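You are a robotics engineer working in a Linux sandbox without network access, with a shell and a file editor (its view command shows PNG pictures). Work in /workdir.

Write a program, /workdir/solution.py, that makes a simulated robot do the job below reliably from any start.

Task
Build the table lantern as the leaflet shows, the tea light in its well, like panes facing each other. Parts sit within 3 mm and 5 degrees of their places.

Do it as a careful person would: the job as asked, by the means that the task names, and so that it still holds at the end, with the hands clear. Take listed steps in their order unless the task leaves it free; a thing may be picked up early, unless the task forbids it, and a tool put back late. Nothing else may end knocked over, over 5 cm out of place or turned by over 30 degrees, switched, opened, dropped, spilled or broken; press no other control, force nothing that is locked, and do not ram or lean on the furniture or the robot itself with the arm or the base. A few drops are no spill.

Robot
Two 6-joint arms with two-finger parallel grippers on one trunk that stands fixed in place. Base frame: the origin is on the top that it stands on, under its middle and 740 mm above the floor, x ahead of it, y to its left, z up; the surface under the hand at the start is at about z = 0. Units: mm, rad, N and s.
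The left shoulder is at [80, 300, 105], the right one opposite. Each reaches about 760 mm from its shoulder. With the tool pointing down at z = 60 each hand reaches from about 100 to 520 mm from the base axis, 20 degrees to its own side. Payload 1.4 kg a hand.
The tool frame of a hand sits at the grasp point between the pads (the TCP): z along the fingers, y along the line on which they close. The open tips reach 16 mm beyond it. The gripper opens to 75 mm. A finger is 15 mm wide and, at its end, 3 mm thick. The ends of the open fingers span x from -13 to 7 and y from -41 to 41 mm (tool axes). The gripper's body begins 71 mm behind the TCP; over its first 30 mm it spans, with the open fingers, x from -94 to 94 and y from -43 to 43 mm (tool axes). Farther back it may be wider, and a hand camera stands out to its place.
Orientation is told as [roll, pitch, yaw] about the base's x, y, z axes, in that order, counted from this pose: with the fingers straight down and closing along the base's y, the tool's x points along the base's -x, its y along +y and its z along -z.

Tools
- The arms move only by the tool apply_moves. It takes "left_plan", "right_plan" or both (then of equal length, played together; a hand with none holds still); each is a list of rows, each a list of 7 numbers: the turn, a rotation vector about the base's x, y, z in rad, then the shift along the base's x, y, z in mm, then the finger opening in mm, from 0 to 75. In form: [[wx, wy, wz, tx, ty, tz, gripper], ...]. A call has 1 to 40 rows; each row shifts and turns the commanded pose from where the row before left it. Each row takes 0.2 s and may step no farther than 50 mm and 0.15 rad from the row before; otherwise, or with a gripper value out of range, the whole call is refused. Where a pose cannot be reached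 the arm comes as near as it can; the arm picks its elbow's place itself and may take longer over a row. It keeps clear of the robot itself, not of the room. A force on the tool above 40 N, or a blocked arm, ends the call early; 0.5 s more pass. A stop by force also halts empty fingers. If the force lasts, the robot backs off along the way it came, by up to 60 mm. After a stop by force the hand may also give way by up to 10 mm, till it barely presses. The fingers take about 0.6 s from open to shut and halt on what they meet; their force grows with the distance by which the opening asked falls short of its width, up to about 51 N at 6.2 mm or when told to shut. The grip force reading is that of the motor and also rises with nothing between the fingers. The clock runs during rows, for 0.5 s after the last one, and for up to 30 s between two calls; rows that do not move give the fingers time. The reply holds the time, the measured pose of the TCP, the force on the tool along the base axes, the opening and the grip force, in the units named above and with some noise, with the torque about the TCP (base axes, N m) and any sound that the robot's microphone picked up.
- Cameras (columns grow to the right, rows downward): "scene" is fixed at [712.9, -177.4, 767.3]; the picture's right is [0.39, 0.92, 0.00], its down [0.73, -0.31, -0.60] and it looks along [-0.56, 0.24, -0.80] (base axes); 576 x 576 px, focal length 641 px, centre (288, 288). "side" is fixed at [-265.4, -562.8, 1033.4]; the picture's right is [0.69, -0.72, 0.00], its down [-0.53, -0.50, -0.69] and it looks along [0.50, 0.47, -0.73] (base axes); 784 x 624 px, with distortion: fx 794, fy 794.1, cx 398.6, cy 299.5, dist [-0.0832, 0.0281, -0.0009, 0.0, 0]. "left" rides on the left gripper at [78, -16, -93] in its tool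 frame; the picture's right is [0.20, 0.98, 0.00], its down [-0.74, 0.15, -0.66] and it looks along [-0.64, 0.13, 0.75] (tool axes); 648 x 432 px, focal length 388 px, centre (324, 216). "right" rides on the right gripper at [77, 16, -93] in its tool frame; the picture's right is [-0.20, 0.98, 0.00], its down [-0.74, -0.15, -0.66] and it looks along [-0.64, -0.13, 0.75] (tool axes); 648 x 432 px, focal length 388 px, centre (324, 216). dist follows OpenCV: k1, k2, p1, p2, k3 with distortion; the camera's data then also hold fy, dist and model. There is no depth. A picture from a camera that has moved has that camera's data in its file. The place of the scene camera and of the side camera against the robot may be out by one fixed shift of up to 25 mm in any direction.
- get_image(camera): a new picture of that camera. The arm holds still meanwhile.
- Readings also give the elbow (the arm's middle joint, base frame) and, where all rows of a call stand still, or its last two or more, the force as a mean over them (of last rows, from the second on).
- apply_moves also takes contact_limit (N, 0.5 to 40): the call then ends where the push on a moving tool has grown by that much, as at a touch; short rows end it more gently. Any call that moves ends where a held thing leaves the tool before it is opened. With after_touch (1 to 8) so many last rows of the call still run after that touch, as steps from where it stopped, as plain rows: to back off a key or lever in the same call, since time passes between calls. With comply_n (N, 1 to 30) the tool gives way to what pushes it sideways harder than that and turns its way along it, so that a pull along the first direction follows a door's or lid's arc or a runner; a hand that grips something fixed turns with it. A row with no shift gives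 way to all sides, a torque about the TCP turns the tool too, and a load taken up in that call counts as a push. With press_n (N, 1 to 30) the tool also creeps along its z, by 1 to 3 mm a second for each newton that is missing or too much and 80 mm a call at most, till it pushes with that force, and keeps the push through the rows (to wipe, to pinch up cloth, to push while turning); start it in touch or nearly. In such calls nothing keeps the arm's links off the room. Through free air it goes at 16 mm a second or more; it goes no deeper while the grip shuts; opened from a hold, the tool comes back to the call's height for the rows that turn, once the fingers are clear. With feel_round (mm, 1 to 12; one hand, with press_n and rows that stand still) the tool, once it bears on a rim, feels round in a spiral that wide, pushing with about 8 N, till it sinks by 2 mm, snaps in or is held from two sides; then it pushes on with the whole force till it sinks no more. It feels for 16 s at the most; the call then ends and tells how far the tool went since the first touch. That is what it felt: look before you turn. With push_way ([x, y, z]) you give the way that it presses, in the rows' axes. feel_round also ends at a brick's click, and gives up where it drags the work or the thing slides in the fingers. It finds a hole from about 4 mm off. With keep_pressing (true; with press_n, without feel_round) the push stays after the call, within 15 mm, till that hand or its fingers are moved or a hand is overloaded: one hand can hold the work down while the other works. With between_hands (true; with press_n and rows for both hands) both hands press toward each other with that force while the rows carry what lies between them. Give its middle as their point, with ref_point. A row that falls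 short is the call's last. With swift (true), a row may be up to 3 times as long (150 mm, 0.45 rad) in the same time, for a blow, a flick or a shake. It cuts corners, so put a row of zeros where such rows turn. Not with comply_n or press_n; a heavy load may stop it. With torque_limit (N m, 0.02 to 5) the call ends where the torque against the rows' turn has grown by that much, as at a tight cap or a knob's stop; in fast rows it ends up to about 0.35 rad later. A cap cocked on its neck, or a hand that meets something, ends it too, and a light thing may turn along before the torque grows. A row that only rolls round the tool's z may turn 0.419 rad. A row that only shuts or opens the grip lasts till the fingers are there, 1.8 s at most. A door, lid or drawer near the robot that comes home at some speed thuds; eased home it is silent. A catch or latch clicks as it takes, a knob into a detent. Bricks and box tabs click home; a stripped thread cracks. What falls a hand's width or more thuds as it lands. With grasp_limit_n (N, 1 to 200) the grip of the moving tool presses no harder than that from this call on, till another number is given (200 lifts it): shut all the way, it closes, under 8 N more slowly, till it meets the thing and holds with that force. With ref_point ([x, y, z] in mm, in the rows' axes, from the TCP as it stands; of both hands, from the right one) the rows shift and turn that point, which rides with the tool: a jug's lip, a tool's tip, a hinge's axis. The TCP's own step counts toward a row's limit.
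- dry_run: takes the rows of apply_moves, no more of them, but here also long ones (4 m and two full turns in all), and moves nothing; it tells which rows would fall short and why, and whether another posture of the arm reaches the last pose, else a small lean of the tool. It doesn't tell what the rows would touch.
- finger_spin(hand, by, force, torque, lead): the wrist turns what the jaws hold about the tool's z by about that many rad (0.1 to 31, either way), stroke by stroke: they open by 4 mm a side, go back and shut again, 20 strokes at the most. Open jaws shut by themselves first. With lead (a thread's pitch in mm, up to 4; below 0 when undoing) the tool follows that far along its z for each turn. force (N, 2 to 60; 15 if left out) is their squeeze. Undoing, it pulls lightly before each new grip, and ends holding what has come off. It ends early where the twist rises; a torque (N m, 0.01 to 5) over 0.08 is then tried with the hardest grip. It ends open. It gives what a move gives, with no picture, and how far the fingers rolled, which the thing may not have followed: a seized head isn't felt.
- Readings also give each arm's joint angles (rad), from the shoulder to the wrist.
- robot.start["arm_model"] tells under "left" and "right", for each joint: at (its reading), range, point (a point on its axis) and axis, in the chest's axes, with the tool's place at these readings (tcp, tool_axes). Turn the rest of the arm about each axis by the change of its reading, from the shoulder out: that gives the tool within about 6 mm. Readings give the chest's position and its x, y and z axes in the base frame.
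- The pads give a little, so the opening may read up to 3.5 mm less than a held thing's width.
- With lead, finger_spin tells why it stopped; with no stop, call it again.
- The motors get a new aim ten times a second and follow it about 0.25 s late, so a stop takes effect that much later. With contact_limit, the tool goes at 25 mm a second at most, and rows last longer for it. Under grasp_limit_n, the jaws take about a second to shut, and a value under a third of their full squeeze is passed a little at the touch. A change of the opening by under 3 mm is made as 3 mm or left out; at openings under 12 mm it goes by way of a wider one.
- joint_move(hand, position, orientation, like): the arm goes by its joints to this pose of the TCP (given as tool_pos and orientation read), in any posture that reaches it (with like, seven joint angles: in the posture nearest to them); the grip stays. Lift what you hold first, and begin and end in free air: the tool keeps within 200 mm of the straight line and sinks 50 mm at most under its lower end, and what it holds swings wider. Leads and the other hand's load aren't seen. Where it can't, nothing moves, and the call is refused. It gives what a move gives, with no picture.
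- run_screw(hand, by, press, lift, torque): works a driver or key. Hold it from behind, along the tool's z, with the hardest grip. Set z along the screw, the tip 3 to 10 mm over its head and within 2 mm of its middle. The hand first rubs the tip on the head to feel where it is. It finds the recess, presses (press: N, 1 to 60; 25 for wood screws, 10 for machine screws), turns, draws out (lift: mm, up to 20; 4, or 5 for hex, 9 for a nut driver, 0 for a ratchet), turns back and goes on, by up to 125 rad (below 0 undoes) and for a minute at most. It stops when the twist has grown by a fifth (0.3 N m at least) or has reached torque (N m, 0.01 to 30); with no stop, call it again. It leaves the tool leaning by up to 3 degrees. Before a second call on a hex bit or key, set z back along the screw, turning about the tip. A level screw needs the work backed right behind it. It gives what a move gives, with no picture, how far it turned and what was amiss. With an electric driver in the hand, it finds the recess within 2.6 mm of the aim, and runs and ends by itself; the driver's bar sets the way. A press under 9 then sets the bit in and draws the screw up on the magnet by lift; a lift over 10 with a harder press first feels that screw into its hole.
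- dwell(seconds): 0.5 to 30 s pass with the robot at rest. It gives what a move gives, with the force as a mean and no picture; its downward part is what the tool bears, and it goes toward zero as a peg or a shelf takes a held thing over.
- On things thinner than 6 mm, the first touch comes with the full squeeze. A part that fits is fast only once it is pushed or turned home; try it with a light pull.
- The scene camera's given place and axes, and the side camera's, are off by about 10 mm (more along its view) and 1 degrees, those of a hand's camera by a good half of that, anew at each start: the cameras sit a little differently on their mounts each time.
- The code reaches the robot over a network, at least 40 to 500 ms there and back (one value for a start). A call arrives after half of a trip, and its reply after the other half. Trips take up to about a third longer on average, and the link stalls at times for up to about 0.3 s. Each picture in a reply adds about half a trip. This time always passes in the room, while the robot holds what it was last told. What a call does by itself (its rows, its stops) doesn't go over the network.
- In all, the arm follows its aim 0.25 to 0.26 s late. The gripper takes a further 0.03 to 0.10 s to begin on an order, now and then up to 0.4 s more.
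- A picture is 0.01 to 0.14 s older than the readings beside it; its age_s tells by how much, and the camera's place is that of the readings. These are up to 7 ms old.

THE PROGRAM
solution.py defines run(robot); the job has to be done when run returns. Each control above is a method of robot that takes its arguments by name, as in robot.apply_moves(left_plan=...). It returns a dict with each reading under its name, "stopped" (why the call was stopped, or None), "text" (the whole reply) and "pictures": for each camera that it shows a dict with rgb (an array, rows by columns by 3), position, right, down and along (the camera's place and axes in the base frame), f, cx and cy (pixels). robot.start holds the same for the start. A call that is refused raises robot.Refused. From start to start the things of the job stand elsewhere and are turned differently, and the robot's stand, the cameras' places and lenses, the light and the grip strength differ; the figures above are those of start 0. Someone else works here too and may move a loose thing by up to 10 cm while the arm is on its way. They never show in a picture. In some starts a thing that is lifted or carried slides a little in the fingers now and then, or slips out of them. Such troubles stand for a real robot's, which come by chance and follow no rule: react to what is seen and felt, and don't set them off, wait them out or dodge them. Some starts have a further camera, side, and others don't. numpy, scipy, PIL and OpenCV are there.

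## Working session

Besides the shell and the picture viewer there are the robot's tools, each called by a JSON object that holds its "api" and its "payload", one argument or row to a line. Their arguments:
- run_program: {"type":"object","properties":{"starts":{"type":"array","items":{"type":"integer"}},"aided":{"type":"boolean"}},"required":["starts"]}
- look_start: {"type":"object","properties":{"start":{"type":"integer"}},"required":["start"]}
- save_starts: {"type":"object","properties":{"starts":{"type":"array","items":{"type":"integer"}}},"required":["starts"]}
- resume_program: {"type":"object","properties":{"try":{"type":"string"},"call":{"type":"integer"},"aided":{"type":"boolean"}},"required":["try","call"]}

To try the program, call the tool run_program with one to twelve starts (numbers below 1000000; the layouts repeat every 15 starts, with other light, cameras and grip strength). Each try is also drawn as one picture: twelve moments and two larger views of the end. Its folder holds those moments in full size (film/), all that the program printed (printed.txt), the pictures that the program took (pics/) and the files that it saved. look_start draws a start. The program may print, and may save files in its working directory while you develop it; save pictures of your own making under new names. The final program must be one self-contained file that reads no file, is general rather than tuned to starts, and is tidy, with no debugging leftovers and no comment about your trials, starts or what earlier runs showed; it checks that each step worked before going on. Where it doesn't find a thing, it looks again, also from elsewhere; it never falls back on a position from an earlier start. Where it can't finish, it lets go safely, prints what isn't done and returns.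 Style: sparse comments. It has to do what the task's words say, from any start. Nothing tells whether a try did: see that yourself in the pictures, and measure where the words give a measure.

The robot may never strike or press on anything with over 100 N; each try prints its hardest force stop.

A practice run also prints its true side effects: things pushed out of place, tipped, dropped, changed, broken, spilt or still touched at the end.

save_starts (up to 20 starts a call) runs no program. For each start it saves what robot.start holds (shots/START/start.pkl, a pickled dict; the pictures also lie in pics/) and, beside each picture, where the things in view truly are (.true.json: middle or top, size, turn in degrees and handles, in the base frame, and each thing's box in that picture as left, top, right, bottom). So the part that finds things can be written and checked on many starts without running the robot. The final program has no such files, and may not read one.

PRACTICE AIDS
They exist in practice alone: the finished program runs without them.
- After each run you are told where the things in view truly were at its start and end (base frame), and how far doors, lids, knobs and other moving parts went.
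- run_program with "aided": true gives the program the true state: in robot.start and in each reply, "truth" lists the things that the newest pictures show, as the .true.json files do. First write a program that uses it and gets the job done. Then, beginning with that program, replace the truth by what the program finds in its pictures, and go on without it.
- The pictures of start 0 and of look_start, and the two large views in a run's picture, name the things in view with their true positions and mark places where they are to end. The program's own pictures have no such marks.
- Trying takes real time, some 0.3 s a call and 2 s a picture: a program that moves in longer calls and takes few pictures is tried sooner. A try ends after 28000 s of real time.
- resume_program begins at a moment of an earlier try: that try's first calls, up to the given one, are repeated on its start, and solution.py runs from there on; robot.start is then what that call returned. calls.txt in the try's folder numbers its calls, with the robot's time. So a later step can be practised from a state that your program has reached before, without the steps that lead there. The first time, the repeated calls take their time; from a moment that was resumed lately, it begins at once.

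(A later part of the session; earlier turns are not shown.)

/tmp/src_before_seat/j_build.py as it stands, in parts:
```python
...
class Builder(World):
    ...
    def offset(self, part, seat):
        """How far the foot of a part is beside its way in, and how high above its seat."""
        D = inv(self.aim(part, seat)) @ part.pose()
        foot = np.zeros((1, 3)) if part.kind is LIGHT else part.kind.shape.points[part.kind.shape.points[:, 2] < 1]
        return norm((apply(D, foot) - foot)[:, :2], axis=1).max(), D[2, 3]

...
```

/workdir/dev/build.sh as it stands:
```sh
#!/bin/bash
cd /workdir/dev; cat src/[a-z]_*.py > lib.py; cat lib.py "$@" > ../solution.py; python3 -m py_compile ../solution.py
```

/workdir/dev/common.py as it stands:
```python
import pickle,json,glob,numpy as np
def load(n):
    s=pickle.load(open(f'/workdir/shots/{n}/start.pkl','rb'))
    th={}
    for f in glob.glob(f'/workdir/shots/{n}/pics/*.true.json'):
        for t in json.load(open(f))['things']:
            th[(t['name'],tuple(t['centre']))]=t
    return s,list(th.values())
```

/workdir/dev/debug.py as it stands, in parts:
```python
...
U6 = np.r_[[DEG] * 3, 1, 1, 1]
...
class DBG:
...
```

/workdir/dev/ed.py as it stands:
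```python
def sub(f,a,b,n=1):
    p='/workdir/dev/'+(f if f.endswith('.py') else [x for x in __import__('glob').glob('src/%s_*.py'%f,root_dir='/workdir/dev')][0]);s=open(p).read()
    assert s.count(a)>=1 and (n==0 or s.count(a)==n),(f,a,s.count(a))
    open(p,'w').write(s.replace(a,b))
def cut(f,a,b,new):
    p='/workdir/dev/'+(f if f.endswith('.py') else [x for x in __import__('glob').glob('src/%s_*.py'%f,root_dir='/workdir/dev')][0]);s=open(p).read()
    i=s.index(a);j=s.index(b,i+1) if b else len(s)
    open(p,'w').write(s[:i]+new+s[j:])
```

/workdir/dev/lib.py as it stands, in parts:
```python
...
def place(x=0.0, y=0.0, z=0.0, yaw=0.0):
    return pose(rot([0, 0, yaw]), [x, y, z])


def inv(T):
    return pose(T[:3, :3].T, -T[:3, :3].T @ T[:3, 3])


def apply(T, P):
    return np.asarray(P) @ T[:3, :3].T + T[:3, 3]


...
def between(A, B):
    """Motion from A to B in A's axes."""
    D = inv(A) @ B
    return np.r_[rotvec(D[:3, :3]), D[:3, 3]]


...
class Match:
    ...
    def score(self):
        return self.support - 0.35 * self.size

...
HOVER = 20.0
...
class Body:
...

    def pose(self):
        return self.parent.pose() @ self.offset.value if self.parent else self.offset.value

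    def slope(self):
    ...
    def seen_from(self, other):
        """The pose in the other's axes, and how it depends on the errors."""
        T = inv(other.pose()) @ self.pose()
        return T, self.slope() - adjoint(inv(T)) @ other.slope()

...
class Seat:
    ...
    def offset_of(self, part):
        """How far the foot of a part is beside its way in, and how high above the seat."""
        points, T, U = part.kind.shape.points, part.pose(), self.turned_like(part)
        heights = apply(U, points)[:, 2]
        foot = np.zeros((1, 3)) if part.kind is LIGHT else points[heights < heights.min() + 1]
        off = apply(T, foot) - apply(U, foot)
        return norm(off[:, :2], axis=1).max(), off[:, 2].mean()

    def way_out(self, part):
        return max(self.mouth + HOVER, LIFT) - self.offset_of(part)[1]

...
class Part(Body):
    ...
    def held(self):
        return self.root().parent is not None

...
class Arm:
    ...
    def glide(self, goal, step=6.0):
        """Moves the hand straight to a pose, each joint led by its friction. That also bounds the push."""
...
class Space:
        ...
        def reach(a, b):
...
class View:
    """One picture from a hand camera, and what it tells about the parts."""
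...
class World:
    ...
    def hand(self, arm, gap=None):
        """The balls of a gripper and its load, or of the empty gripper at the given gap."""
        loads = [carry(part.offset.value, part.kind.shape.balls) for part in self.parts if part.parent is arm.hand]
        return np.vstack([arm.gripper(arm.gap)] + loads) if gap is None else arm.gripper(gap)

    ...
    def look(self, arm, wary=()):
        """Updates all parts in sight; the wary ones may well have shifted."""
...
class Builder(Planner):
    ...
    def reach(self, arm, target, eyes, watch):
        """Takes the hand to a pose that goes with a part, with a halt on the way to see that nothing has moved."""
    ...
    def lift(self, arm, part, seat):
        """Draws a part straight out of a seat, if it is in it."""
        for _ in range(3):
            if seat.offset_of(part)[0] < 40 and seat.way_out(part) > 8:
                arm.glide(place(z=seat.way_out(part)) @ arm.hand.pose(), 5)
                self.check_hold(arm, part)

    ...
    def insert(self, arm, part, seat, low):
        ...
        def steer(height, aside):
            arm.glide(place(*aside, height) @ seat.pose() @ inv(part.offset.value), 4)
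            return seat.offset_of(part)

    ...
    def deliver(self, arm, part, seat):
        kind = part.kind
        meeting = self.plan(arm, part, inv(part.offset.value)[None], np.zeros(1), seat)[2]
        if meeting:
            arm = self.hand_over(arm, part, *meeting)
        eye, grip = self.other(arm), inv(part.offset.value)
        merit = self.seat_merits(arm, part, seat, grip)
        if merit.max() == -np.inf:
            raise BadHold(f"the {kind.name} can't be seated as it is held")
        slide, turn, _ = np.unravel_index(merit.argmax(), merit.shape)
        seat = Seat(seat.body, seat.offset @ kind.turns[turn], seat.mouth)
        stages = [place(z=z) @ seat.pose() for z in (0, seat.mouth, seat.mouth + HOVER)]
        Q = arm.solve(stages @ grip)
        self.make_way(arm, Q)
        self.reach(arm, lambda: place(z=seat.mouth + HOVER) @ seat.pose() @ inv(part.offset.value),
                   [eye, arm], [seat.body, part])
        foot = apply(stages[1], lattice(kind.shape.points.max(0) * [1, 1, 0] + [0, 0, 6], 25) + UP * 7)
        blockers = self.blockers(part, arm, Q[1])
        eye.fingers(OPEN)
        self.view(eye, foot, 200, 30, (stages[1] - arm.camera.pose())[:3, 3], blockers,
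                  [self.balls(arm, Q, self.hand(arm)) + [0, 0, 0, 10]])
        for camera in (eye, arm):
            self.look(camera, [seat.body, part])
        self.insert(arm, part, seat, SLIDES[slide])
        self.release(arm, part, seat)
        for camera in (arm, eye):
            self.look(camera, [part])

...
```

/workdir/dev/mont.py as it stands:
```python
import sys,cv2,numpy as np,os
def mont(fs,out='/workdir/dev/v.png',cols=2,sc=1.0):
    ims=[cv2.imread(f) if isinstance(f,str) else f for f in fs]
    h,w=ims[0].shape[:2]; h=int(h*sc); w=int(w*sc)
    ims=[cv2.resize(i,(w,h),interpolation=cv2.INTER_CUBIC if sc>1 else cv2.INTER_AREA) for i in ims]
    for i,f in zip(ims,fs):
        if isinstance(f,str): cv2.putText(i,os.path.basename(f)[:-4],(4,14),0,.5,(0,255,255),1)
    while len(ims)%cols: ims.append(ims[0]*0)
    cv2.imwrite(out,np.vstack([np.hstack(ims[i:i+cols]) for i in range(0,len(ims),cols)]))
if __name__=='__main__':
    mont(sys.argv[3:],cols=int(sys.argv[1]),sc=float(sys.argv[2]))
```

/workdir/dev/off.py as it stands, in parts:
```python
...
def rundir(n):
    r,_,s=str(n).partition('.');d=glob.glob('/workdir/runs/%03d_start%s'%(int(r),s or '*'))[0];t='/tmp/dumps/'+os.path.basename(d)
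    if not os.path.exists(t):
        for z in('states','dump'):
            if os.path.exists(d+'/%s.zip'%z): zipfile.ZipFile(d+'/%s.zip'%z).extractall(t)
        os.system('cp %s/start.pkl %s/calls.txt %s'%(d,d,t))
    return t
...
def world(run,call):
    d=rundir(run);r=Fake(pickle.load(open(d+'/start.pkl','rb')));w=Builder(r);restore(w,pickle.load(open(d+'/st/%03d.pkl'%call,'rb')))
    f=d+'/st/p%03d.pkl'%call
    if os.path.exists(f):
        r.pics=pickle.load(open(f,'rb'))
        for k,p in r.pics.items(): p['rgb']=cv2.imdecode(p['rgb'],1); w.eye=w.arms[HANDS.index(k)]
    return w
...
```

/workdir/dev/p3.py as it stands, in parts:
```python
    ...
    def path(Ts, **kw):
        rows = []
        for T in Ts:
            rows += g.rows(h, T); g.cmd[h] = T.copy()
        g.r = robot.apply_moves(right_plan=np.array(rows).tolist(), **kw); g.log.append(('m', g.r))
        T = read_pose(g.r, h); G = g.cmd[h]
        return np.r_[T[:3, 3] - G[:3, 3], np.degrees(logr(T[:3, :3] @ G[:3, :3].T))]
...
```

```bash
cd /workdir/dev && cat src/a_geom.py src/i_world.py src/j_build.py src/l_run.py
```

```text
"""Builds the table lantern: tea light, four posts, star panes, heart panes, top frame, roof.

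The hand cameras match 3D edge models of the parts. One Kalman filter holds the poses of all parts
and the errors of both arms, and every part is steered into its seat from that estimate.
"""
import contextlib
import functools
import itertools

import cv2
import numpy as np
from scipy.linalg import block_diag
from scipy.spatial import ConvexHull
from scipy.spatial.distance import cdist
from scipy.spatial.transform import Rotation

HANDS = ("left", "right")
JOINTS = [0, 1, 3, 4, 5, 6]
DOWN = np.diag([-1.0, 1.0, -1.0])
DEG = np.pi / 180
RNG = np.random.default_rng(0)
norm = np.linalg.norm


class Failed(Exception):
    """A step could not be done."""


class BadHold(Failed):
    """The part has to be put down and taken anew."""


# ---------------------------------------------------------------- poses

def rot(v):
    return Rotation.from_rotvec(v).as_matrix()


def rotvec(R):
    return Rotation.from_matrix(R).as_rotvec()


def pose(R, p):
    T = np.zeros(R.shape[:-2] + (4, 4))
    T[..., :3, :3], T[..., :3, 3], T[..., 3, 3] = R, p, 1
    return T


def place(x=0.0, y=0.0, z=0.0, yaw=0.0):
    return pose(rot([0, 0, yaw]), [x, y, z])


def inv(T):
    return pose(T[:3, :3].T, -T[:3, :3].T @ T[:3, 3])


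def apply(T, P):
    return np.asarray(P) @ T[:3, :3].T + T[:3, 3]


def nudge(v):
    """Pose of a small motion [rotation vector, shift]."""
    return pose(rot(v[:3]), v[3:])


def between(A, B):
    """Motion from A to B in A's axes."""
    D = inv(A) @ B
    return np.r_[rotvec(D[:3, :3]), D[:3, 3]]


def distance(A, B):
    """How far two poses are apart, a turn counted by the way of a point 150 mm out."""
    way = between(A, B)
    return max(norm(way[3:]), 150 * norm(way[:3]))


def adjoint(T):
    R = T[:3, :3]
    return np.block([[R, np.zeros((3, 3))], [np.cross(T[:3, 3], R.T).T, R]])


def yaw_of(T):
    return np.arctan2(T[1, 0], T[0, 0])


def tilt_of(T):
    return np.arccos(np.clip(T[2, 2], -1, 1))


def tool_axes(heading, lean, roll=0.0):
    return Rotation.from_euler("ZYZ", np.stack([heading, -lean, roll], -1)).as_matrix() @ DOWN


def spread(turn, shift):
    """Covariance of a pose from standard deviations in degrees and mm."""
    return np.diag(np.r_[np.ones(3) * turn * DEG, np.ones(3) * shift] ** 2)


def in_axes(cov, T):
    """The covariance of a motion, as it acts on something that rides at T."""
    return adjoint(inv(T)) @ cov @ adjoint(inv(T)).T


def ramp(x, low, high):
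    return np.clip((x - low) / (high - low), 0, 1)


# ---------------------------------------------------------------- the work table

TALLEST = 150.0
PATCHES = [(400, 210), (330, 40), (200, -20), (170, -160), (470, 80), (430, 370), (260, -320), (90, -100)]


class World:
    """The arms and the parts, as far as they are known."""

    def __init__(self, robot):
        self.belief = belief = Belief()
        self.arms = [Arm(robot, belief, side) for side in HANDS]
        self.parts = [Part(belief, kind) for kind in (FRAME, ROOF, BASE, POST_HOLDER, PANE_HOLDER, LIGHT)]
        self.frame, self.roof, self.base, post_holder, pane_holder, self.light = self.parts
        posts = [Part(belief, POST, Seat(post_holder, place(*corner * 32, 11), TENON),
                      spread((0.4, 0.4, 1.5), (0.5, 0.5, 0.2))) for corner in CORNERS]
        self.panes = [Part(belief, STAR, Seat(pane_holder, place(0, y, 10), 14),
                           spread((2.5, 0.3, 0.7), (1, 0.6, 0.2))) for y in (-67.5, -22.5, 22.5, 67.5)]
        for pane in self.panes:
            pane.votes = {STAR: 0.0, HEART: 0.0}
        self.parts += posts + self.panes
        self.far_side = 470.0
        self.floor = TALLEST

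    def other(self, arm):
        return self.arms[arm is self.arms[0]]

    def blockers(self, but, arm, q=None):
        """What may hide a part: the other parts and an arm."""
        links, T = arm.posture(arm.q if q is None else q)
        parts = [(part.kind.shape, part.pose(), 0.8) for part in self.parts if part is not but and not part.root().lost]
        return [(Links(links), place(), 0), (hand_shape(round(arm.gap), tuple(arm.mount[:3, 3])), T, 2.0), *parts]

    def hand(self, arm, gap=None):
        """The balls of a gripper and its load, or of the empty gripper at the given gap."""
        loads = [carry(part.offset.value, part.kind.shape.balls) for part in self.parts if part.parent is arm.hand]
        return np.vstack([arm.gripper(arm.gap)] + loads) if gap is None else arm.gripper(gap)

    def balls(self, arm, q, hand):
        links, T = arm.posture(q)
        balls = np.concatenate([links, carry(T, hand)], -2).reshape(-1, 4)
        # The robot keeps its arms apart by their readings, which are off.
        return balls + np.outer(ramp(balls[:, 3], LOAD_BALL, 38), [0, 0, 0, 18])

    def space(self, arm, gap=None, but=None, alone=False, also=()):
        boxes = [(part.pose() @ place(*middle), half) for part in self.parts for middle, half in part.kind.shape.boxes
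                 if part is not but and not part.held()]
        # The leaflet stands behind the kit and slopes away.
        boxes.append((pose(rot([0, 0.4, 0]), [self.far_side, 0, 0]) @ place(200, 0, 150), (200, 340, 160)))
        other = self.other(arm)
        links = self.balls(other, other.q, self.hand(other))[:2 if alone else None]
        balls = np.vstack([MAST, arm.plate, other.plate, links, *also])
        return Space(arm, self.hand(arm, gap), boxes, balls, self.floor)

    def look(self, arm, wary=()):
        """Updates all parts in sight; the wary ones may well have shifted."""
        view = View(self, arm)
        for part in sorted(self.parts, key=lambda part: (part.root() is not part, part in wary)):
            part.offset.loosen(part.unrest * 0.01 ** 2)
            if part.root() is part or not part.root().lost:
                view.track(part, part in wary)
        for part in self.parts:
            if part.lost and not part.held():
                view.search(part)

    def view(self, arm, points, distance, steep, across=None, blockers=None, also=()):
        """Takes a camera to where it sees the points well, if possible across another line of sight."""
        count, target, mount = 12000, points.mean(0), arm.camera.offset.value
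        x, y, _ = target - arm.chain.foot
        heading, lean, roll, far = RNG.uniform([-1.7, -0.6, -2, 0.8], [1.7, 1.2, 2, 2], (count, 4)).T
        R = tool_axes(np.arctan2(y, x) + heading, lean, roll)
        sight = R @ mount[:3, :3] @ [0.02, -0.17, 0.985]
        tools = pose(R, target - sight * far[:, None] * distance - R @ mount[:3, 3])
        Q = arm.solve(tools)
        cost = 2 * np.abs(np.arcsin(-sight[:, 2]) - steep * DEG) + 2 * np.abs(far - 1) + stride(Q - arm.q) / 1500
        if across is not None:
            cost += 1.5 * (sight[:, :2] @ across[:2] / norm(across[:2]) / norm(sight[:, :2], axis=1)) ** 2
        lowest = carry(tools, np.array([[0, 0, 16, 0], [*mount[:3, 3], 30]])) @ [0, 0, 1, -1]
        order = np.flatnonzero((arm.chain.room(Q) > 0.1) & (lowest.min(1) > max(self.floor, 45) + MARGIN))
        order, space, free = order[np.argsort(cost[order])], self.space(arm, also=also), []
        for batch in np.split(order, np.arange(200, len(order), 200)):
            if len(batch) and len(free) < 50:
                free += list(batch[space.clearance(Q[batch]) > MARGIN + 4])[:50]
        blockers = blockers or self.blockers(None, self.other(arm))
        for k in free:
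            camera = tools[k] @ mount
            shown = points[arm.lens.shows(apply(inv(camera), points), 15)]
            fingers = hand_shape(round(arm.gap)), tools[k], 1.0
            cost[k] -= 5 * len(unhidden(camera[:3, 3], shown, blockers + [fingers])) / len(points)
        for k in sorted(free, key=lambda k: cost[k])[:3]:
            with contextlib.suppress(Failed):
                return self.space(arm).travel(Q[k])
        raise Failed(f"the {arm.side} camera can't get a view")

    def park(self, arm):
        x, y, _ = arm.chain.foot
        self.space(arm).travel(arm.solve(pose(tool_axes(np.sign(y) * 0.4, 0.4), [x + 290, 1.4 * y, 240])))

    def rise(self, arm):
        """Straight up, till the hand is above everything."""
        T = arm.hand.pose()
        x, y, _ = T[:3, 3] - arm.chain.foot
        leans = rot(np.outer([0.28, 0.0, 0.5], [y, -x, 0]) / np.hypot(x, y))
        Q = arm.solve(pose(leans @ T[:3, :3], [*T[:2, 3], TALLEST + 45]))
        if T[2, 3] < TALLEST + 35:
            self.space(arm).travel(Q[np.minimum(arm.chain.room(Q), 0.05).argmax()])

    def scan(self, arm, spot, wary=()):
        with contextlib.suppress(Failed):
            self.park(self.other(arm))
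        with contextlib.suppress(Failed):
            self.view(arm, lattice((80, 80, 0), 54) + spot, RNG.uniform(280, 330), RNG.uniform(48, 62))
            arm.fingers(OPEN)
            self.look(arm, wary)

    def survey(self):
        """Finds all parts, and with them the errors of both arms."""
        for arm in self.arms:
            self.rise(arm)
            arm.fingers(OPEN)
            self.park(arm)
        for arm in self.arms:
            if not any(View(self, arm).find_fingers() for _ in range(3)):
                raise Failed(f"the {arm.side} camera doesn't show its fingers")
            for x, y in PATCHES[:4]:
                self.scan(arm, (x, y * np.sign(arm.chain.foot[1]), 20))
        self.find(self.parts)
        self.sort_panes()
        for unknown in self.belief.unknowns:
            unknown.loosen(unknown.prior * 0.04 ** 2)

    def sort_panes(self):
        """Looks at the panes till it is clear which two are stars and which are hearts."""
        for arm in self.arms[::-1] * 3:
            leads = np.array([pane.votes[STAR] - pane.votes[HEART] for pane in self.panes])
            if (leads > 8).sum() == (leads < -8).sum() == 2:
                break
            self.scan(arm, self.panes[0].root().middle())
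        for k, kind in zip(np.argsort(leads), (HEART, HEART, STAR, STAR)):
            self.panes[k].kind, self.panes[k].votes = kind, {}

    def find(self, needed):
        """Looks for missing parts where they last were, then all over the table."""
        for part, arm in itertools.product(self.parts, self.arms * 2):
            if part.parent is arm.hand and (part.lost or part.unsure):
                with contextlib.suppress(Failed):
                    eye, across = self.other(arm), part.middle() - arm.camera.pose()[:3, 3]
                    self.view(eye, part.points(), 260, RNG.uniform(20, 40), across, self.blockers(part, arm))
                    self.look(eye, [part])
        eyes = [arm for arm in self.arms if all(part.parent is not arm.hand for part in self.parts)]
        last = [part.middle() for part in self.parts if part.lost and part.middle()[2] > 0][:2]
        tour = [(arm, spot) for spot in last for arm in sorted(eyes, key=lambda arm: norm(arm.chain.foot - spot))]
        tour += [(arm, (x, y * np.sign(arm.chain.foot[1]), 20)) for arm in eyes * 2 for x, y in PATCHES]
        for arm, spot in tour:
            if any(part.lost and not part.held() for part in self.parts):
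                self.floor = TALLEST
                with contextlib.suppress(Failed):
                    self.rise(arm)
                    self.rise(self.other(arm))
                self.scan(arm, spot)
        self.floor = -50.0
        self.far_side = max(part.points()[:, 0].max() for part in self.parts if part.parent is None) + 15
        for part in needed:
            if part.missing():
                raise Failed(f"can't find the {part.kind.name}")


# ---------------------------------------------------------------- planning holds

BACK = place(z=-48)
HAND_OVER = 0.8
SLIDES = (0, 5, 10, 16, 24, 34, 48)


class Planner(World):
    def merits(self, arm, part, T, grasps, height, lows=(0,)):
        """For each lowest height, turn and grasp: how well the arm holds the part from there up, above pose T."""
        tools = T @ part.kind.turns[:, None] @ grasps
        merit = np.full((len(lows), *tools.shape[:2]), -np.inf)
        space = self.space(arm, part.kind.opening, but=part, alone=True)
        space.hand = np.vstack([space.hand, arm.gripper(part.kind.width)])
        for k, low in enumerate(lows):
            stages = [place(z=z) @ tools for z in (low, (low + height) / 2, height)]
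            Q = arm.solve(np.array(stages + [stages[0] @ BACK]))
            room = np.minimum(arm.chain.room(Q).min(0), 0.3)
            ease = -0.06 / np.maximum(room, 1e-3) - low / 15
            for index in zip(*np.nonzero((room > 0.01) & (merit.max(0) < ease - 0.25))):
                clear = space.clearance(Q[:, *index], fingers=9).min()
                if clear > 4:
                    merit[k, *index] = ease[index] - 4 / (min(clear, 20) - 3)
        return merit

    def seat_merits(self, arm, part, seat, grasps):
        """Where a post is in the fingers' way, a pane may slide down the last of its grooves by itself."""
        lows = SLIDES if seat.mouth > SLIDES[-1] else (0,)
        return self.merits(arm, part, seat.pose(), grasps, seat.mouth + HOVER, lows)

    def choose(self, part, seat):
        """The arm and the grasp to take a part with. What lies by an arm's own plate is better left to the other."""
        kind, plans = part.kind, []
        for arm in self.arms:
            merit = self.merits(arm, part, part.pose(), kind.grasps, max(LIFT, part.seat.way_out(part)))[0] - kind.costs
            merit -= ramp(-apart(part.balls(), arm.plate), 25, 40)
            for grip in (grip for user, grip in part.tried if user is arm):
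                alike = norm(((kind.turns[:, None] @ kind.grasps - grip) @ [60, 0, -60, 1]), axis=-1) < 40
                merit -= 0.05 + 0.2 * alike
            usable = np.isfinite(merit.max(0))
            if usable.any():
                holds = kind.turns[merit.argmax(0)] @ kind.grasps
                plans.append((*self.plan(arm, part, holds[usable], merit.max(0)[usable], seat)[:2], arm))
        merit, grip, arm = max(plans, key=lambda plan: plan[0], default=(-np.inf, None, None))
        if merit == -np.inf:
            raise Failed(f"no hold takes the {kind.name} to its seat")
        part.tried.append((arm, grip))
        return arm, grip

    def plan(self, arm, part, holds, merits, seat):
        """The best way to the seat from one of the holds: its merit, the hold, and the hand-over if it takes one."""
        kind, taker = part.kind, self.other(arm)
        direct = merits + self.seat_merits(arm, part, seat, holds).max((0, 1))
        if direct.max() < merits.max() - HAND_OVER - 0.5:
            onward = self.seat_merits(taker, part, seat, kind.grasps).max((0, 1)) - kind.costs - HAND_OVER
            grips = [(onward[g], turn @ kind.grasps[g]) for g in np.argsort(-onward)[:70] for turn in kind.turns]
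            giving = carry(holds, arm.gripper(kind.opening))
            pairs = []
            for merit, grip in grips:
                taking = carry(grip, taker.gripper(kind.opening))
                for h in np.flatnonzero(merits + merit > direct.max()):
                    if (gap := apart(giving[h], taking)) > 8:
                        pairs.append((merits[h] + merit - 6 / min(gap, 25), holds[h], grip))
            for merit, hold, grip in sorted(pairs, key=lambda pair: -pair[0])[:60:3]:
                if merit > direct.max() and (q := self.meeting(arm, part, hold, grip)) is not None:
                    return merit, hold, (q, grip)
        return direct.max(), holds[direct.argmax()], None

    def meeting(self, giver, part, hold, grip):
        """Joint angles at which to offer a part to the other hand, or None."""
        kind, taker, count = part.kind, self.other(giver), 6000
        axes = tool_axes(*RNG.uniform([-2.5, 0, -1.5], [2.5, 1.5, 1.5], (count, 3)).T)
        tools = pose(axes, RNG.uniform([170, -100, 150], [400, 100, 320], (count, 3)))
        Q = [arm.solve(np.array([T, T @ BACK])) for arm, T in ((giver, tools), (taker, tools @ inv(hold) @ grip))]
        room = np.minimum(giver.chain.room(Q[0]), taker.chain.room(Q[1])).min(0)
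        spaces = [self.space(arm, kind.opening, but=part, alone=True) for arm in (giver, taker)]
        spaces[0].hand = np.vstack([spaces[0].hand, carry(inv(hold), kind.shape.balls)])
        for k in np.argsort(-room)[:min(60, (room > 0.12).sum())]:
            links = [self.balls(space.arm, q[:, k], space.hand[:2]) for space, q in zip(spaces, Q)]
            read = [carry(arm.chain.tool(q[0, k]), arm.gripper(kind.opening)) for arm, q in zip((giver, taker), Q)]
            clear = min(space.clearance(q[:, k]).min() for space, q in zip(spaces, Q))
            if apart(*links) > 5 and apart(*read) > -5 and clear > MARGIN + 5:
                return Q[0][0, k]
        return None


def run(robot):
    builder = Builder(robot)
    try:
        builder.build()
    except Failed as trouble:
        print(f"Giving up: {trouble}.")
    builder.finish()
```

```bash
cd /workdir/dev && cp -r src src_037 && cat > /tmp/e.py <<'EOF'
from ed import *
sub('e', '''    def pose(self):
        return self.body.pose() @ self.offset if self.body else self.offset
''', '''    def ground(self):
        return self.body.pose() if self.body else place()

    def pose(self, height=0.0, aside=(0.0, 0.0)):
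        return self.ground() @ place(*aside, height) @ self.offset
''')
sub('e', '''        heights = apply(U, points)[:, 2]
''', '''        heights = apply(inv(self.ground()) @ U, points)[:, 2]
''')
sub('e', '''        off = apply(T, foot) - apply(U, foot)
''', '''        off = (apply(T, foot) - apply(U, foot)) @ self.ground()[:3, :3]
''')
sub('k', '''arm.glide(place(z=seat.way_out(part)) @ arm.hand.pose(), 5)''', '''arm.glide(place(*seat.ground()[:3, 2] * seat.way_out(part)) @ arm.hand.pose(), 5)''')
sub('k', '''arm.glide(place(*aside, height) @ seat.pose() @ inv(part.offset.value), 4)''', '''arm.glide(seat.pose(height, aside) @ inv(part.offset.value), 4)''')
sub('k', '''stages = [place(z=z) @ seat.pose() for z in (0, seat.mouth, seat.mouth + HOVER)]''', '''stages = [seat.pose(height) for height in (0, seat.mouth, seat.mouth + HOVER)]''')
sub('k', '''        self.reach(arm, lambda: place(z=seat.mouth + HOVER) @ seat.pose() @ inv(part.offset.value),
                   [eye, arm], [seat.body, part])
''', '''        self.reach(arm, lambda: seat.pose(seat.mouth + HOVER) @ inv(part.offset.value), [eye, arm], [seat.body, part])
''')
EOF
PYTHONPATH=. python3 /tmp/e.py; cat debug.py | head -150; cat p6.py; cat off.py
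```

```text
# ---- development only
import pickle, time, os, traceback, zipfile
def stash(name, data):
    with zipfile.ZipFile('states.zip' if name[:3] == 'st/' and name[3] != 'p' else 'dump.zip', 'a') as z: z.writestr(name, data)
np.set_printoptions(precision=2, suppress=True, linewidth=220)
U6 = np.r_[[DEG] * 3, 1, 1, 1]
TN = {'lantern base': 'base', 'top frame': 'top frame', 'lantern roof': 'roof', 'post holder': 'post holder', 'pane holder': 'pane holder', 'battery tea light': 'tea light', 'grooved post': 'post', 'star pane': 'star pane', 'heart pane': 'heart pane'}
class DBG:
    jobs = None; n = 0; calls = 0; clock = 0; truth = None; t0 = time.time(); f = None; world = None
def log(*a):
    if DBG.f is None: DBG.f = open('log.txt', 'w')
    print('[%d %.0fs]' % (DBG.calls, DBG.clock), *a, file=DBG.f, flush=True)
class Tap:
    def __init__(s, robot): s.robot = robot; s.start = robot.start; s.Refused = robot.Refused
    def __getattr__(s, name):
        def f(**kw):
            r = getattr(s.robot, name)(**kw); DBG.calls += 1; DBG.clock = r.get('clock', DBG.clock); DBG.last = r
            if name == 'get_image':
                DBG.truth = r.get('truth')
                stash('st/p%03d.pkl' % DBG.calls, pickle.dumps({k: dict(p, truth=DBG.truth, rgb=cv2.imencode('.jpg', np.asarray(p['rgb']), [cv2.IMWRITE_JPEG_QUALITY, 95])[1]) for k, p in r['pictures'].items()}))
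            else:
                odd = {k: v for k, v in r.items() if not k.startswith(('left_', 'right_', 'chest')) and 'joints allow' not in k and not k.startswith(('stops so', 'stopped in', 'head pan')) and k not in ('clock', 'text', 'pictures', 'truth') and v}
                if odd: log('REPLY', odd)
            return r
        return f
def wrap(cls, name, after=None, before=None):
    g = getattr(cls, name)
    def f(self, *a, **k):
        c = before(self, *a, **k) if before else None
        try: r = g(self, *a, **k)
        except Failed as e:
            if not hasattr(e, 'told'): e.told = 1; log('  FAILED in', name, e)
            raise
        if after: after(self, r, c, *a, **k)
        return r
    setattr(cls, name, f)
def _vinit(v, r, c, *a): v.ms = {}; v.notes = []; DBG.view = v
wrap(View, '__init__', _vinit)
wrap(View, 'match', lambda v, r, c, part, *a: v.ms.setdefault(part, r))
def _fuse0(v, body, m):
    v.ms[body] = m; T, H = body.seen_from(v.arm.camera); d = between(T, m.T)
    S = H @ v.belief.cov @ H.T + spread(.06, .12); chi = d @ np.linalg.solve(np.eye(6) + m.info @ S, m.info @ d)
    nm = body.kind.name[:6] if hasattr(body, 'kind') else 'fingers'
    v.notes.append('%s %.2f/%d' % (nm, m.share, m.size) + (' chi%d %s' % (chi, (d / U6).round(1)) if chi > 20 else ''))
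wrap(View, 'fuse', None, _fuse0)
def _look(w, r, c, arm, wary=()):
    v = DBG.view; pic = v.picture; sc = 2
    im = cv2.resize(np.clip(255 * (pic.rgb[..., ::-1] / 255) ** .8, 0, 255).astype('uint8'), None, fx=sc, fy=sc, interpolation=cv2.INTER_CUBIC)
    for m in v.ms.values():
        if not hasattr(m, 'edges'): continue
        e = m.edges
        for u, a, l, f in zip(pic.project(apply(m.T, e.P)), e.along, e.length, m.fit):
            q = [tuple((((u + s * a * min(l, 30) * .25) + .5) * sc * 16 - 8).astype(int).tolist()) for s in (-1, 1)]
            cv2.line(im, *q, (0, 255, 0) if f > .4 else (255, 255, 0) if f > .15 else (0, 0, 255), 1, cv2.LINE_AA, 4)
    bad = ['!%s %.2f/%d' % (p.kind.name[:6], m.share, m.size) for p, m in v.ms.items() if hasattr(p, 'kind') and m.size > 6 and m.share < .55]
    log('look', arm.side, '; '.join(v.notes + bad), 'LOST:' * any(p.lost for p in w.parts), *[p.kind.name for p in w.parts if p.lost])
    stash('ov/%03d.jpg' % DBG.calls, cv2.imencode('.jpg', im, [cv2.IMWRITE_JPEG_QUALITY, 60])[1].tobytes())
wrap(World, 'look', _look)
def _trav0(s, goal, *a): return time.time(), DBG.clock
wrap(Space, 'travel', lambda s, r, c, goal, *a: log('travel', s.arm.side, s.arm.hand.pose()[:3, 3].round(), 'q', goal, 'lead', (s.arm.lead() * 1000).round(), 'rt %.1f dt %.1f' % (time.time() - c[0], DBG.clock - c[1])), _trav0)
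wrap(World, 'view')
def _gl(arm, r, c, goal, *a, **k):
    T = arm.hand.pose(); log('  glide', arm.side, 'z %.1f' % T[2, 3], 'err', (T - goal)[:3, 3].round(1), (rotvec(T[:3, :3] @ goal[:3, :3].T) / DEG).round(1), 'lead', (arm.lead() * 1000).round(), 'F', DBG.last.get(arm.side + '_force'), 'gap', arm.gap)
wrap(Arm, 'glide', _gl)
wrap(Arm, 'fingers', lambda arm, r, c, o, **k: log('fingers', arm.side, o, '->', arm.gap, DBG.last.get(arm.side + '_grasp_force'), 'moved', (arm.hand.pose() - c[0])[:3, 3].round(1)) if c[1] != DBG.calls else 0, lambda arm, *a, **k: (arm.hand.pose(), DBG.calls))
def dump(w):
    for p in w.parts:
        T = p.pose(); H = p.slope(); log('   ', p.kind.name, p.middle().round(1), 'yaw %.1f tilt %.1f' % (yaw_of(T) / DEG, tilt_of(T) / DEG), 'lost' * bool(p.lost))
    for a in w.arms: log('   ', a.side, (a.joints.value.reshape(4, 6) / DEG).round(2).tolist(), between(place(*a.chain.foot), a.stand.pose()) / U6)
def state(w):
    bodies = w.parts + [a.hand for a in w.arms]
    return dict(cov=w.belief.cov.copy(), values=[u.value.copy() for u in w.belief.unknowns], far=w.far_side, jobs=DBG.jobs, floor=w.floor,
        parts=[(p.kind.name, bodies.index(p.parent) if p.parent else None, {k: v if k != 'seat' else (v.body and bodies.index(v.body), v.offset, v.mouth) for k, v in vars(p).items() if k not in ('kind', 'parent', 'belief', 'offset', 'tried', 'votes')}) for p in w.parts], tried=[[(a.side, g) for a, g in p.tried] for p in w.parts], votes=[list(p.votes.values()) for p in w.parts],
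        arms=[{k: v for k, v in vars(a).items() if isinstance(v, (np.ndarray, float, int))} for a in w.arms])
def restore(w, s):
    bodies = w.parts + [a.hand for a in w.arms]; kinds = {k.name: k for k in globals().values() if isinstance(k, Kind)}
    w.belief.cov = s['cov'].copy(); w.far_side = s['far']; DBG.jobs = s['jobs']; w.floor = s['floor']
    for u, v in zip(w.belief.unknowns, s['values']): u.value = v
    for p, (k, i, d) in zip(w.parts, s['parts']): p.kind = kinds[k]; p.parent = None if i is None else bodies[i]; vars(p).update(d); p.seat = Seat(p.seat[0] and bodies[p.seat[0]], *p.seat[1:])
    for a, d in zip(w.arms, s['arms']): vars(a).update(d)
    for k, p in enumerate(w.parts):
        p.votes = dict(zip((STAR, HEART), s['votes'][k])) if 'votes' in s else {STAR: 0., HEART: 0.} if p in w.panes and not s['jobs'] else {}
        p.tried = [(w.arms[HANDS.index(a)], g) for a, g in s['tried'][k]] if 'tried' in s else [(w.arms[0], place(z=999))] * bool(s['jobs'] and p.kind.width)
def _save(w, *a, **k):
    stash('st/%03d.pkl' % (DBG.calls + 1), pickle.dumps(state(w)))
wrap(World, 'look', None, _save)
def _ch(w, r, c, part, seat):
    arm, g = r; T = part.pose() @ g
    log('CHOOSE', part.kind.name, arm.side, 'pad', apply(g, PAD).round(), 'lean %.0f' % (np.arccos(-T[2, 2]) / DEG), 'seat', seat.offset[:3, 3], 'rt %.1f' % (time.time() - c))
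wrap(Planner, 'choose', _ch, lambda *a: time.time())
wrap(Builder, 'check_hold', lambda w, r, c, arm, part: log('  hold: pad', apply(inv(part.offset.value), PAD).round(1), 'up in tool', (np.arcsin(part.offset.value[:2, 2]) / DEG).round(1)))
wrap(Builder, 'insert', lambda w, r, c, arm, part, seat, low: log('INSERTED', np.round(seat.offset_of(part), 1), 'low', low))
def _del(w, r, c, arm, part, seat): log('DELIVERED', part.kind.name, (between(part.seat.turned_like(part), part.pose()) / U6).round(1), 'BACK' * (seat.body is not w.base))
wrap(Builder, 'deliver', _del)
wrap(Builder, 'fill')
wrap(Builder, 'hand_over', None, lambda w, a, p, q, g: log('HANDOVER', q, apply(g, PAD).round()))
wrap(Builder, 'recover', lambda w, r, c: [log('RECOVER', p.kind.name, 'held' * p.held(), 'lost' * bool(p.lost), truths(p.kind.name[-4:])) for p in [w.due()]])
def resumed(robot, run, call):
    import glob
    r, _, s = str(run).partition('.'); d = glob.glob('/workdir/runs/%03d_start%s' % (int(r), s or '*'))[0]
    tap = Tap(robot); tap.start = pickle.load(open(d + '/start.pkl', 'rb')); pickle.dump(tap.start, open('start.pkl', 'wb'))
    w = Builder(tap); restore(w, pickle.loads(zipfile.ZipFile(d + '/states.zip').read('st/%03d.pkl' % (call + 1)))); DBG.calls = call
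    return w
def truths(*names):
    return [(t['name'][:9], t['centre'], t['yaw'], t['tilt']) for t in DBG.truth or [] if any(n in t['name'] for n in names)]
_pair = Builder.pair_up
def _pair_up(w):
    DBG.jobs = DBG.jobs or [(w.parts.index(p), s.offset, s.mouth) for p, s in _pair(w)]
    return [(w.parts[i], Seat(w.base, T, m)) for i, T, m in DBG.jobs]
Builder.pair_up = _pair_up
def play(w):
    for step in (w.build, w.finish):
        try: step()
        except Exception: log(traceback.format_exc()); print(traceback.format_exc().splitlines()[-1])
    dump(w); print('rt %.0f' % (time.time() - DBG.t0))
def run(robot):
    pickle.dump(robot.start, open('start.pkl', 'wb'))
    play(Builder(Tap(robot)))
exec(open('/workdir/dev/lib.py').read())
import os,sys,json,glob
os.makedirs('/tmp/off',exist_ok=True);sys.path.insert(0,'/workdir/dev');os.chdir('/tmp/off')
exec(open('/workdir/dev/debug.py').read())
from mont import mont
from common import load
def log(*a): print(*a)
os.makedirs('ov',exist_ok=True)
def rundir(n):
    r,_,s=str(n).partition('.');d=glob.glob('/workdir/runs/%03d_start%s'%(int(r),s or '*'))[0];t='/tmp/dumps/'+os.path.basename(d)
    if not os.path.exists(t):
        for z in('states','dump'):
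            if os.path.exists(d+'/%s.zip'%z): zipfile.ZipFile(d+'/%s.zip'%z).extractall(t)
        os.system('cp %s/start.pkl %s/calls.txt %s'%(d,d,t))
    return t
def stash(name,data):
    if name[:2]=='ov': open(name,'wb').write(data)
def picdata(run,call):
    d=rundir(run);calls=[l for l in open(d+'/calls.txt')]
    return pickle.load(open(d+'/st/p%03d.pkl'%call,'rb'))
class Fake:
    Refused=Exception
    def __init__(s,start): s.start=start
    def get_image(s,camera): return {'pictures':s.pics}
def world(run,call):
    d=rundir(run);r=Fake(pickle.load(open(d+'/start.pkl','rb')));w=Builder(r);restore(w,pickle.load(open(d+'/st/%03d.pkl'%call,'rb')))
    f=d+'/st/p%03d.pkl'%call
    if os.path.exists(f):
        r.pics=pickle.load(open(f,'rb'))
        for k,p in r.pics.items(): p['rgb']=cv2.imdecode(p['rgb'],1); w.eye=w.arms[HANDS.index(k)]
    return w
def zoom(w,v,part,centre,half,lines=(),size=420):
    T=inv(v.arm.camera.pose())@part.pose();pic=v.picture;C=apply(T,centre);c=pic.project(C);k=size/2/(half*pic.f/C[2])
    M=np.array([[k,0,size/2-k*c[0]],[0,k,size/2-k*c[1]]])
    im=cv2.warpAffine(np.clip(255*(pic.rgb[...,::-1]/255)**.8,0,255).astype('uint8'),M,(size,size),flags=cv2.INTER_CUBIC)
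    for L,col in zip(lines,[(0,255,0),(255,0,0),(0,0,255),(255,255,0),(255,0,255)]):
        for u in pic.project(apply(T,L))*k+M[:,2]: cv2.circle(im,tuple((u*16).astype(int).tolist()),14,col,-1,cv2.LINE_AA,4)
    return im
```

```bash
cd /workdir/dev && ./build.sh debug.py p6.py && ls /workdir/runs | tr '\n' ' ' && find /workdir -type f | wc -l && cat > /tmp/w.py <<'EOF'
exec(open('/workdir/dev/off.py').read())
def log(*a): pass
def stash(*a): pass
_m=View.match
def chi(m):
    d=between(m.T,m.guess); return d@m.stiff@d
def match(v,part,extra=0.0,slide=0.0,swing=0.0):
    m=_m(v,part,extra,slide,swing); m.wide=np.ndim(extra)>0
    if not m.wide: v.narrow=m
    return m
View.match=match
_f=View.fuse
def fuse(v,b,m):
    if getattr(m,'wide',0) and hasattr(v,'narrow') and v.tr:
        n=v.narrow; d=between(b.seen_from(v.arm.camera)[0],m.T)/U6
        print(cur,b.kind.name,'held'*b.held(),'narrow %.1f %.2f chi %.0f'%(n.score(),n.share,chi(n)),'wide %.1f %.2f chi %.0f'%(m.score(),m.share,chi(m)),'need %.1f'%(1.5+n.support*(.03 if b.held() else .15)),d.round(),flush=True)
    _f(v,b,m)
View.fuse=fuse
_t=View.track
def track(v,p,w): v.tr=1; _t(v,p,w); v.tr=0
View.track=track
View.search=lambda *a:0
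for run in sys.argv[1:]:
    for f in sorted(glob.glob(rundir(run)+'/st/[0-9]*.pkl')):
        c=int(os.path.basename(f)[:-4]); cur=(run,c)
        w=world(run,c)
        if not hasattr(w,'eye') or not DBG.jobs: continue
        w.look(w.eye,[p for p in w.parts if p.held()]+[w.base])
EOF
(timeout 560 python3 /tmp/w.py 37.68 35.61 37.80 37.66 > /tmp/w1.txt 2>&1 &  timeout 560 python3 /tmp/w.py 35.62 37.67 37.69 37.70 > /tmp/w2.txt 2>&1; wait); cat /tmp/w1.txt /tmp/w2.txt | cut -c1-190 | head -70
```

```text
002_start1 003_start0 004_start3 005_start10 006_start10 006_start3 006_start8 007_start3 008_start3 009_start3 010_start3 011_start3 012_start3 013_start3 014_start3 015_start3 016_start3 017_start1 017_start3 018_start3 019_start1 019_start3 020_start1 020_start3 021_start1 022_start1 023_start2 023_start4 023_start5 023_start6 023_start7 023_start8 024_start4 024_start5 025_start5 026_start10 026_start11 026_start12 026_start13 026_start14 026_start19 026_start20 026_start9 027_start21 027_start22 027_start23 027_start24 027_start25 027_start26 027_start27 027_start28 027_start29 027_start30 027_start31 027_start35 028_start4 028_start5 029_start35 030_start13 031_start13 032_start13 033_start31 033_start32 033_start33 033_start34 033_start35 033_start36 033_start37 033_start38 033_start39 033_start40 033_start41 033_start42 034_start42 034_start43 034_start44 034_start45 034_start46 034_start47 034_start48 034_start49 034_start50 034_start51 034_start52 034_start53 035_start54 035_start55 035_start56 035_start57 035_start58 035_start59 035_start60 035_start61 035_start62 035_start63 035_start64 035_start65 036_start61 036_start62 037_start66 037_start67 037_start68 037_start69 037_start70 037_start71 037_start72 037_start73 037_start76 037_start77 037_start80 037_start91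 720
('37.68', 45) star pane  narrow 5.3 0.58 chi 1 wide 8.8 0.72 chi 4 need 3.5 [ 0. -0.  1. -1.  1.  0.]
('37.68', 76) post held narrow 31.7 0.83 chi 14 wide 35.1 0.87 chi 9 need 3.1 [ 0. -0.  2.  3.  1. -1.]
('37.68', 341) star pane held narrow 4.6 0.64 chi 1 wide 6.5 0.74 chi 1 need 1.8 [-0. -1.  0.  3. -0. -6.]
('37.68', 446) heart pane held narrow 9.2 0.69 chi 18 wide 11.5 0.79 chi 5 need 2.1 [ 0. -2.  0.  3.  1. -2.]
('37.68', 446) post  narrow -5.6 0.18 chi 5 wide 16.2 0.77 chi 6 need 2.4 [-6.  1. -1. -1. -1. -1.]
('37.68', 505) heart pane  narrow 3.5 0.52 chi 1 wide 8.5 0.76 chi 23 need 3.1 [ -8.   1.  -1.  -1. -11.   2.]
('37.68', 512) heart pane  narrow -5.5 0.23 chi 6 wide 11.8 0.74 chi 32 need 3.0 [14. -1.  1.  1. 16.  6.]
cp: target '/tmp/dumps/035_start61': No such file or directory
('37.80', 100) post held narrow 12.9 0.74 chi 38 wide 15.3 0.82 chi 2 need 2.2 [-0. -1. -1.  3. -0. -3.]
('37.80', 241) post held narrow 28.3 0.72 chi 1 wide 31.7 0.75 chi 5 need 3.1 [-0.  1.  0. -3. -1.  4.]
('37.80', 243) post held narrow 23.9 0.83 chi 44 wide 27.3 0.89 chi 1 need 2.7 [-0. -1. -0.  4. -0. -3.]
('37.80', 244) post held narrow 30.8 0.75 chi 3 wide 35.0 0.77 chi 1 need 3.2 [ 0.  0.  0. -2.  1.  1.]
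('37.80', 369) star pane held narrow 8.3 0.70 chi 1 wide 10.4 0.75 chi 0 need 2.0 [-0. -0.  0.  0. -0.  0.]
('37.80', 594) heart pane  narrow 2.5 0.49 chi 4 wide 6.5 0.72 chi 4 need 2.8 [ 1. -2. -1.  4.  2. -1.]
('37.80', 682) roof held narrow 8.6 0.63 chi 2 wide 12.6 0.71 chi 8 need 2.1 [-0. -0.  0.  0. -0.  0.]
('37.66', 85) star pane  narrow 4.7 0.53 chi 7 wide 8.7 0.68 chi 4 need 3.6 [ 0.  0.  2. -0. -1. -0.]
('37.66', 88) star pane  narrow 4.1 0.50 chi 7 wide 8.2 0.66 chi 3 need 3.5 [ 0.  0.  2. -0. -1. -0.]
('37.66', 326) post  narrow 2.6 0.58 chi 0 wide 5.9 0.67 chi 2 need 2.5 [ 0. -2. -1. -2.  1.  1.]
('37.66', 425) heart pane held narrow 9.3 0.85 chi 1 wide 11.3 0.85 chi 7 need 2.0 [-0.  1. -0. -1.  0.  1.]
cp: target '/tmp/dumps/035_start62': No such file or directory
('37.67', 86) post held narrow 34.4 0.78 chi 2 wide 38.1 0.80 chi 1 need 3.4 [-0.  1.  0. -2. -0.  2.]
('37.67', 89) post held narrow 34.9 0.78 chi 1 wide 38.5 0.81 chi 3 need 3.4 [ 0. -1.  0. -1.  0. -1.]
('37.67', 92) post held narrow 35.6 0.79 chi 1 wide 39.4 0.82 chi 4 need 3.4 [-0.  0.  0. -2. -0.  2.]
('37.67', 134) post held narrow 30.6 0.73 chi 1 wide 35.0 0.78 chi 4 need 3.3 [-0.  0.  0. -1. -0. -0.]
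('37.67', 273) star pane held narrow 5.3 0.60 chi 0 wide 7.4 0.70 chi 2 need 1.9 [-0.  2.  0. -4. -1. -1.]
('37.69', 72) tea light held narrow 3.6 0.56 chi 1 wide 6.5 0.70 chi 6 need 1.8 [ 1. -0. -0.  1. -5. -4.]
('37.69', 76) tea light held narrow 3.4 0.47 chi 0 wide 9.3 0.70 chi 8 need 1.9 [-1.  0.  0. -1.  5.  4.]
('37.69', 84) tea light held narrow 4.3 0.60 chi 0 wide 6.4 0.70 chi 5 need 1.8 [ 1.  0.  0.  1. -5. -4.]
('37.69', 145) post held narrow 25.9 0.71 chi 2 wide 29.8 0.73 chi 1 need 3.0 [ 1.  0. -0. -1.  3.  0.]
('37.69', 321) star pane held narrow 19.8 0.85 chi 1 wide 22.4 0.85 chi 0 need 2.5 [ 0.  0.  0.  1. -0. -0.]
('37.69', 324) star pane held narrow 4.9 0.45 chi 87 wide 23.6 0.82 chi 2 need 2.2 [ 0. -4.  0.  6.  1. -5.]
('37.69', 433) heart pane held narrow 4.3 0.56 chi 2 wide 9.6 0.87 chi 2 need 1.8 [ -0.  -2.   0.   6.  -0. -13.]
('37.69', 440) heart pane held narrow 2.5 0.49 chi 2 wide 6.8 0.76 chi 1 need 1.8 [-0. -3.  0.  6. -0. -4.]
('37.69', 471) heart pane  narrow 3.3 0.56 chi 2 wide 6.8 0.78 chi 8 need 2.8 [-0. -0.  3.  3. -4. -2.]
('37.69', 491) top frame held narrow -29.5 0.06 chi 8 wide 39.6 0.71 chi 2 need 1.7 [ 0. -0. -0. -0.  0. -5.]
('37.69', 540) roof held narrow 7.6 0.54 chi 1 wide 10.5 0.61 chi 14 need 2.2 [ 1. -2.  0.  0. -0. -1.]
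('37.69', 547) roof held narrow 7.8 0.54 chi 7 wide 10.6 0.62 chi 9 need 2.2 [ 2. -1. -0. -0.  0. -1.]
('37.70', 209) post held narrow 14.5 0.68 chi 37 wide 18.9 0.78 chi 2 need 2.4 [ 0. -1. -1.  3. -0. -0.]
```

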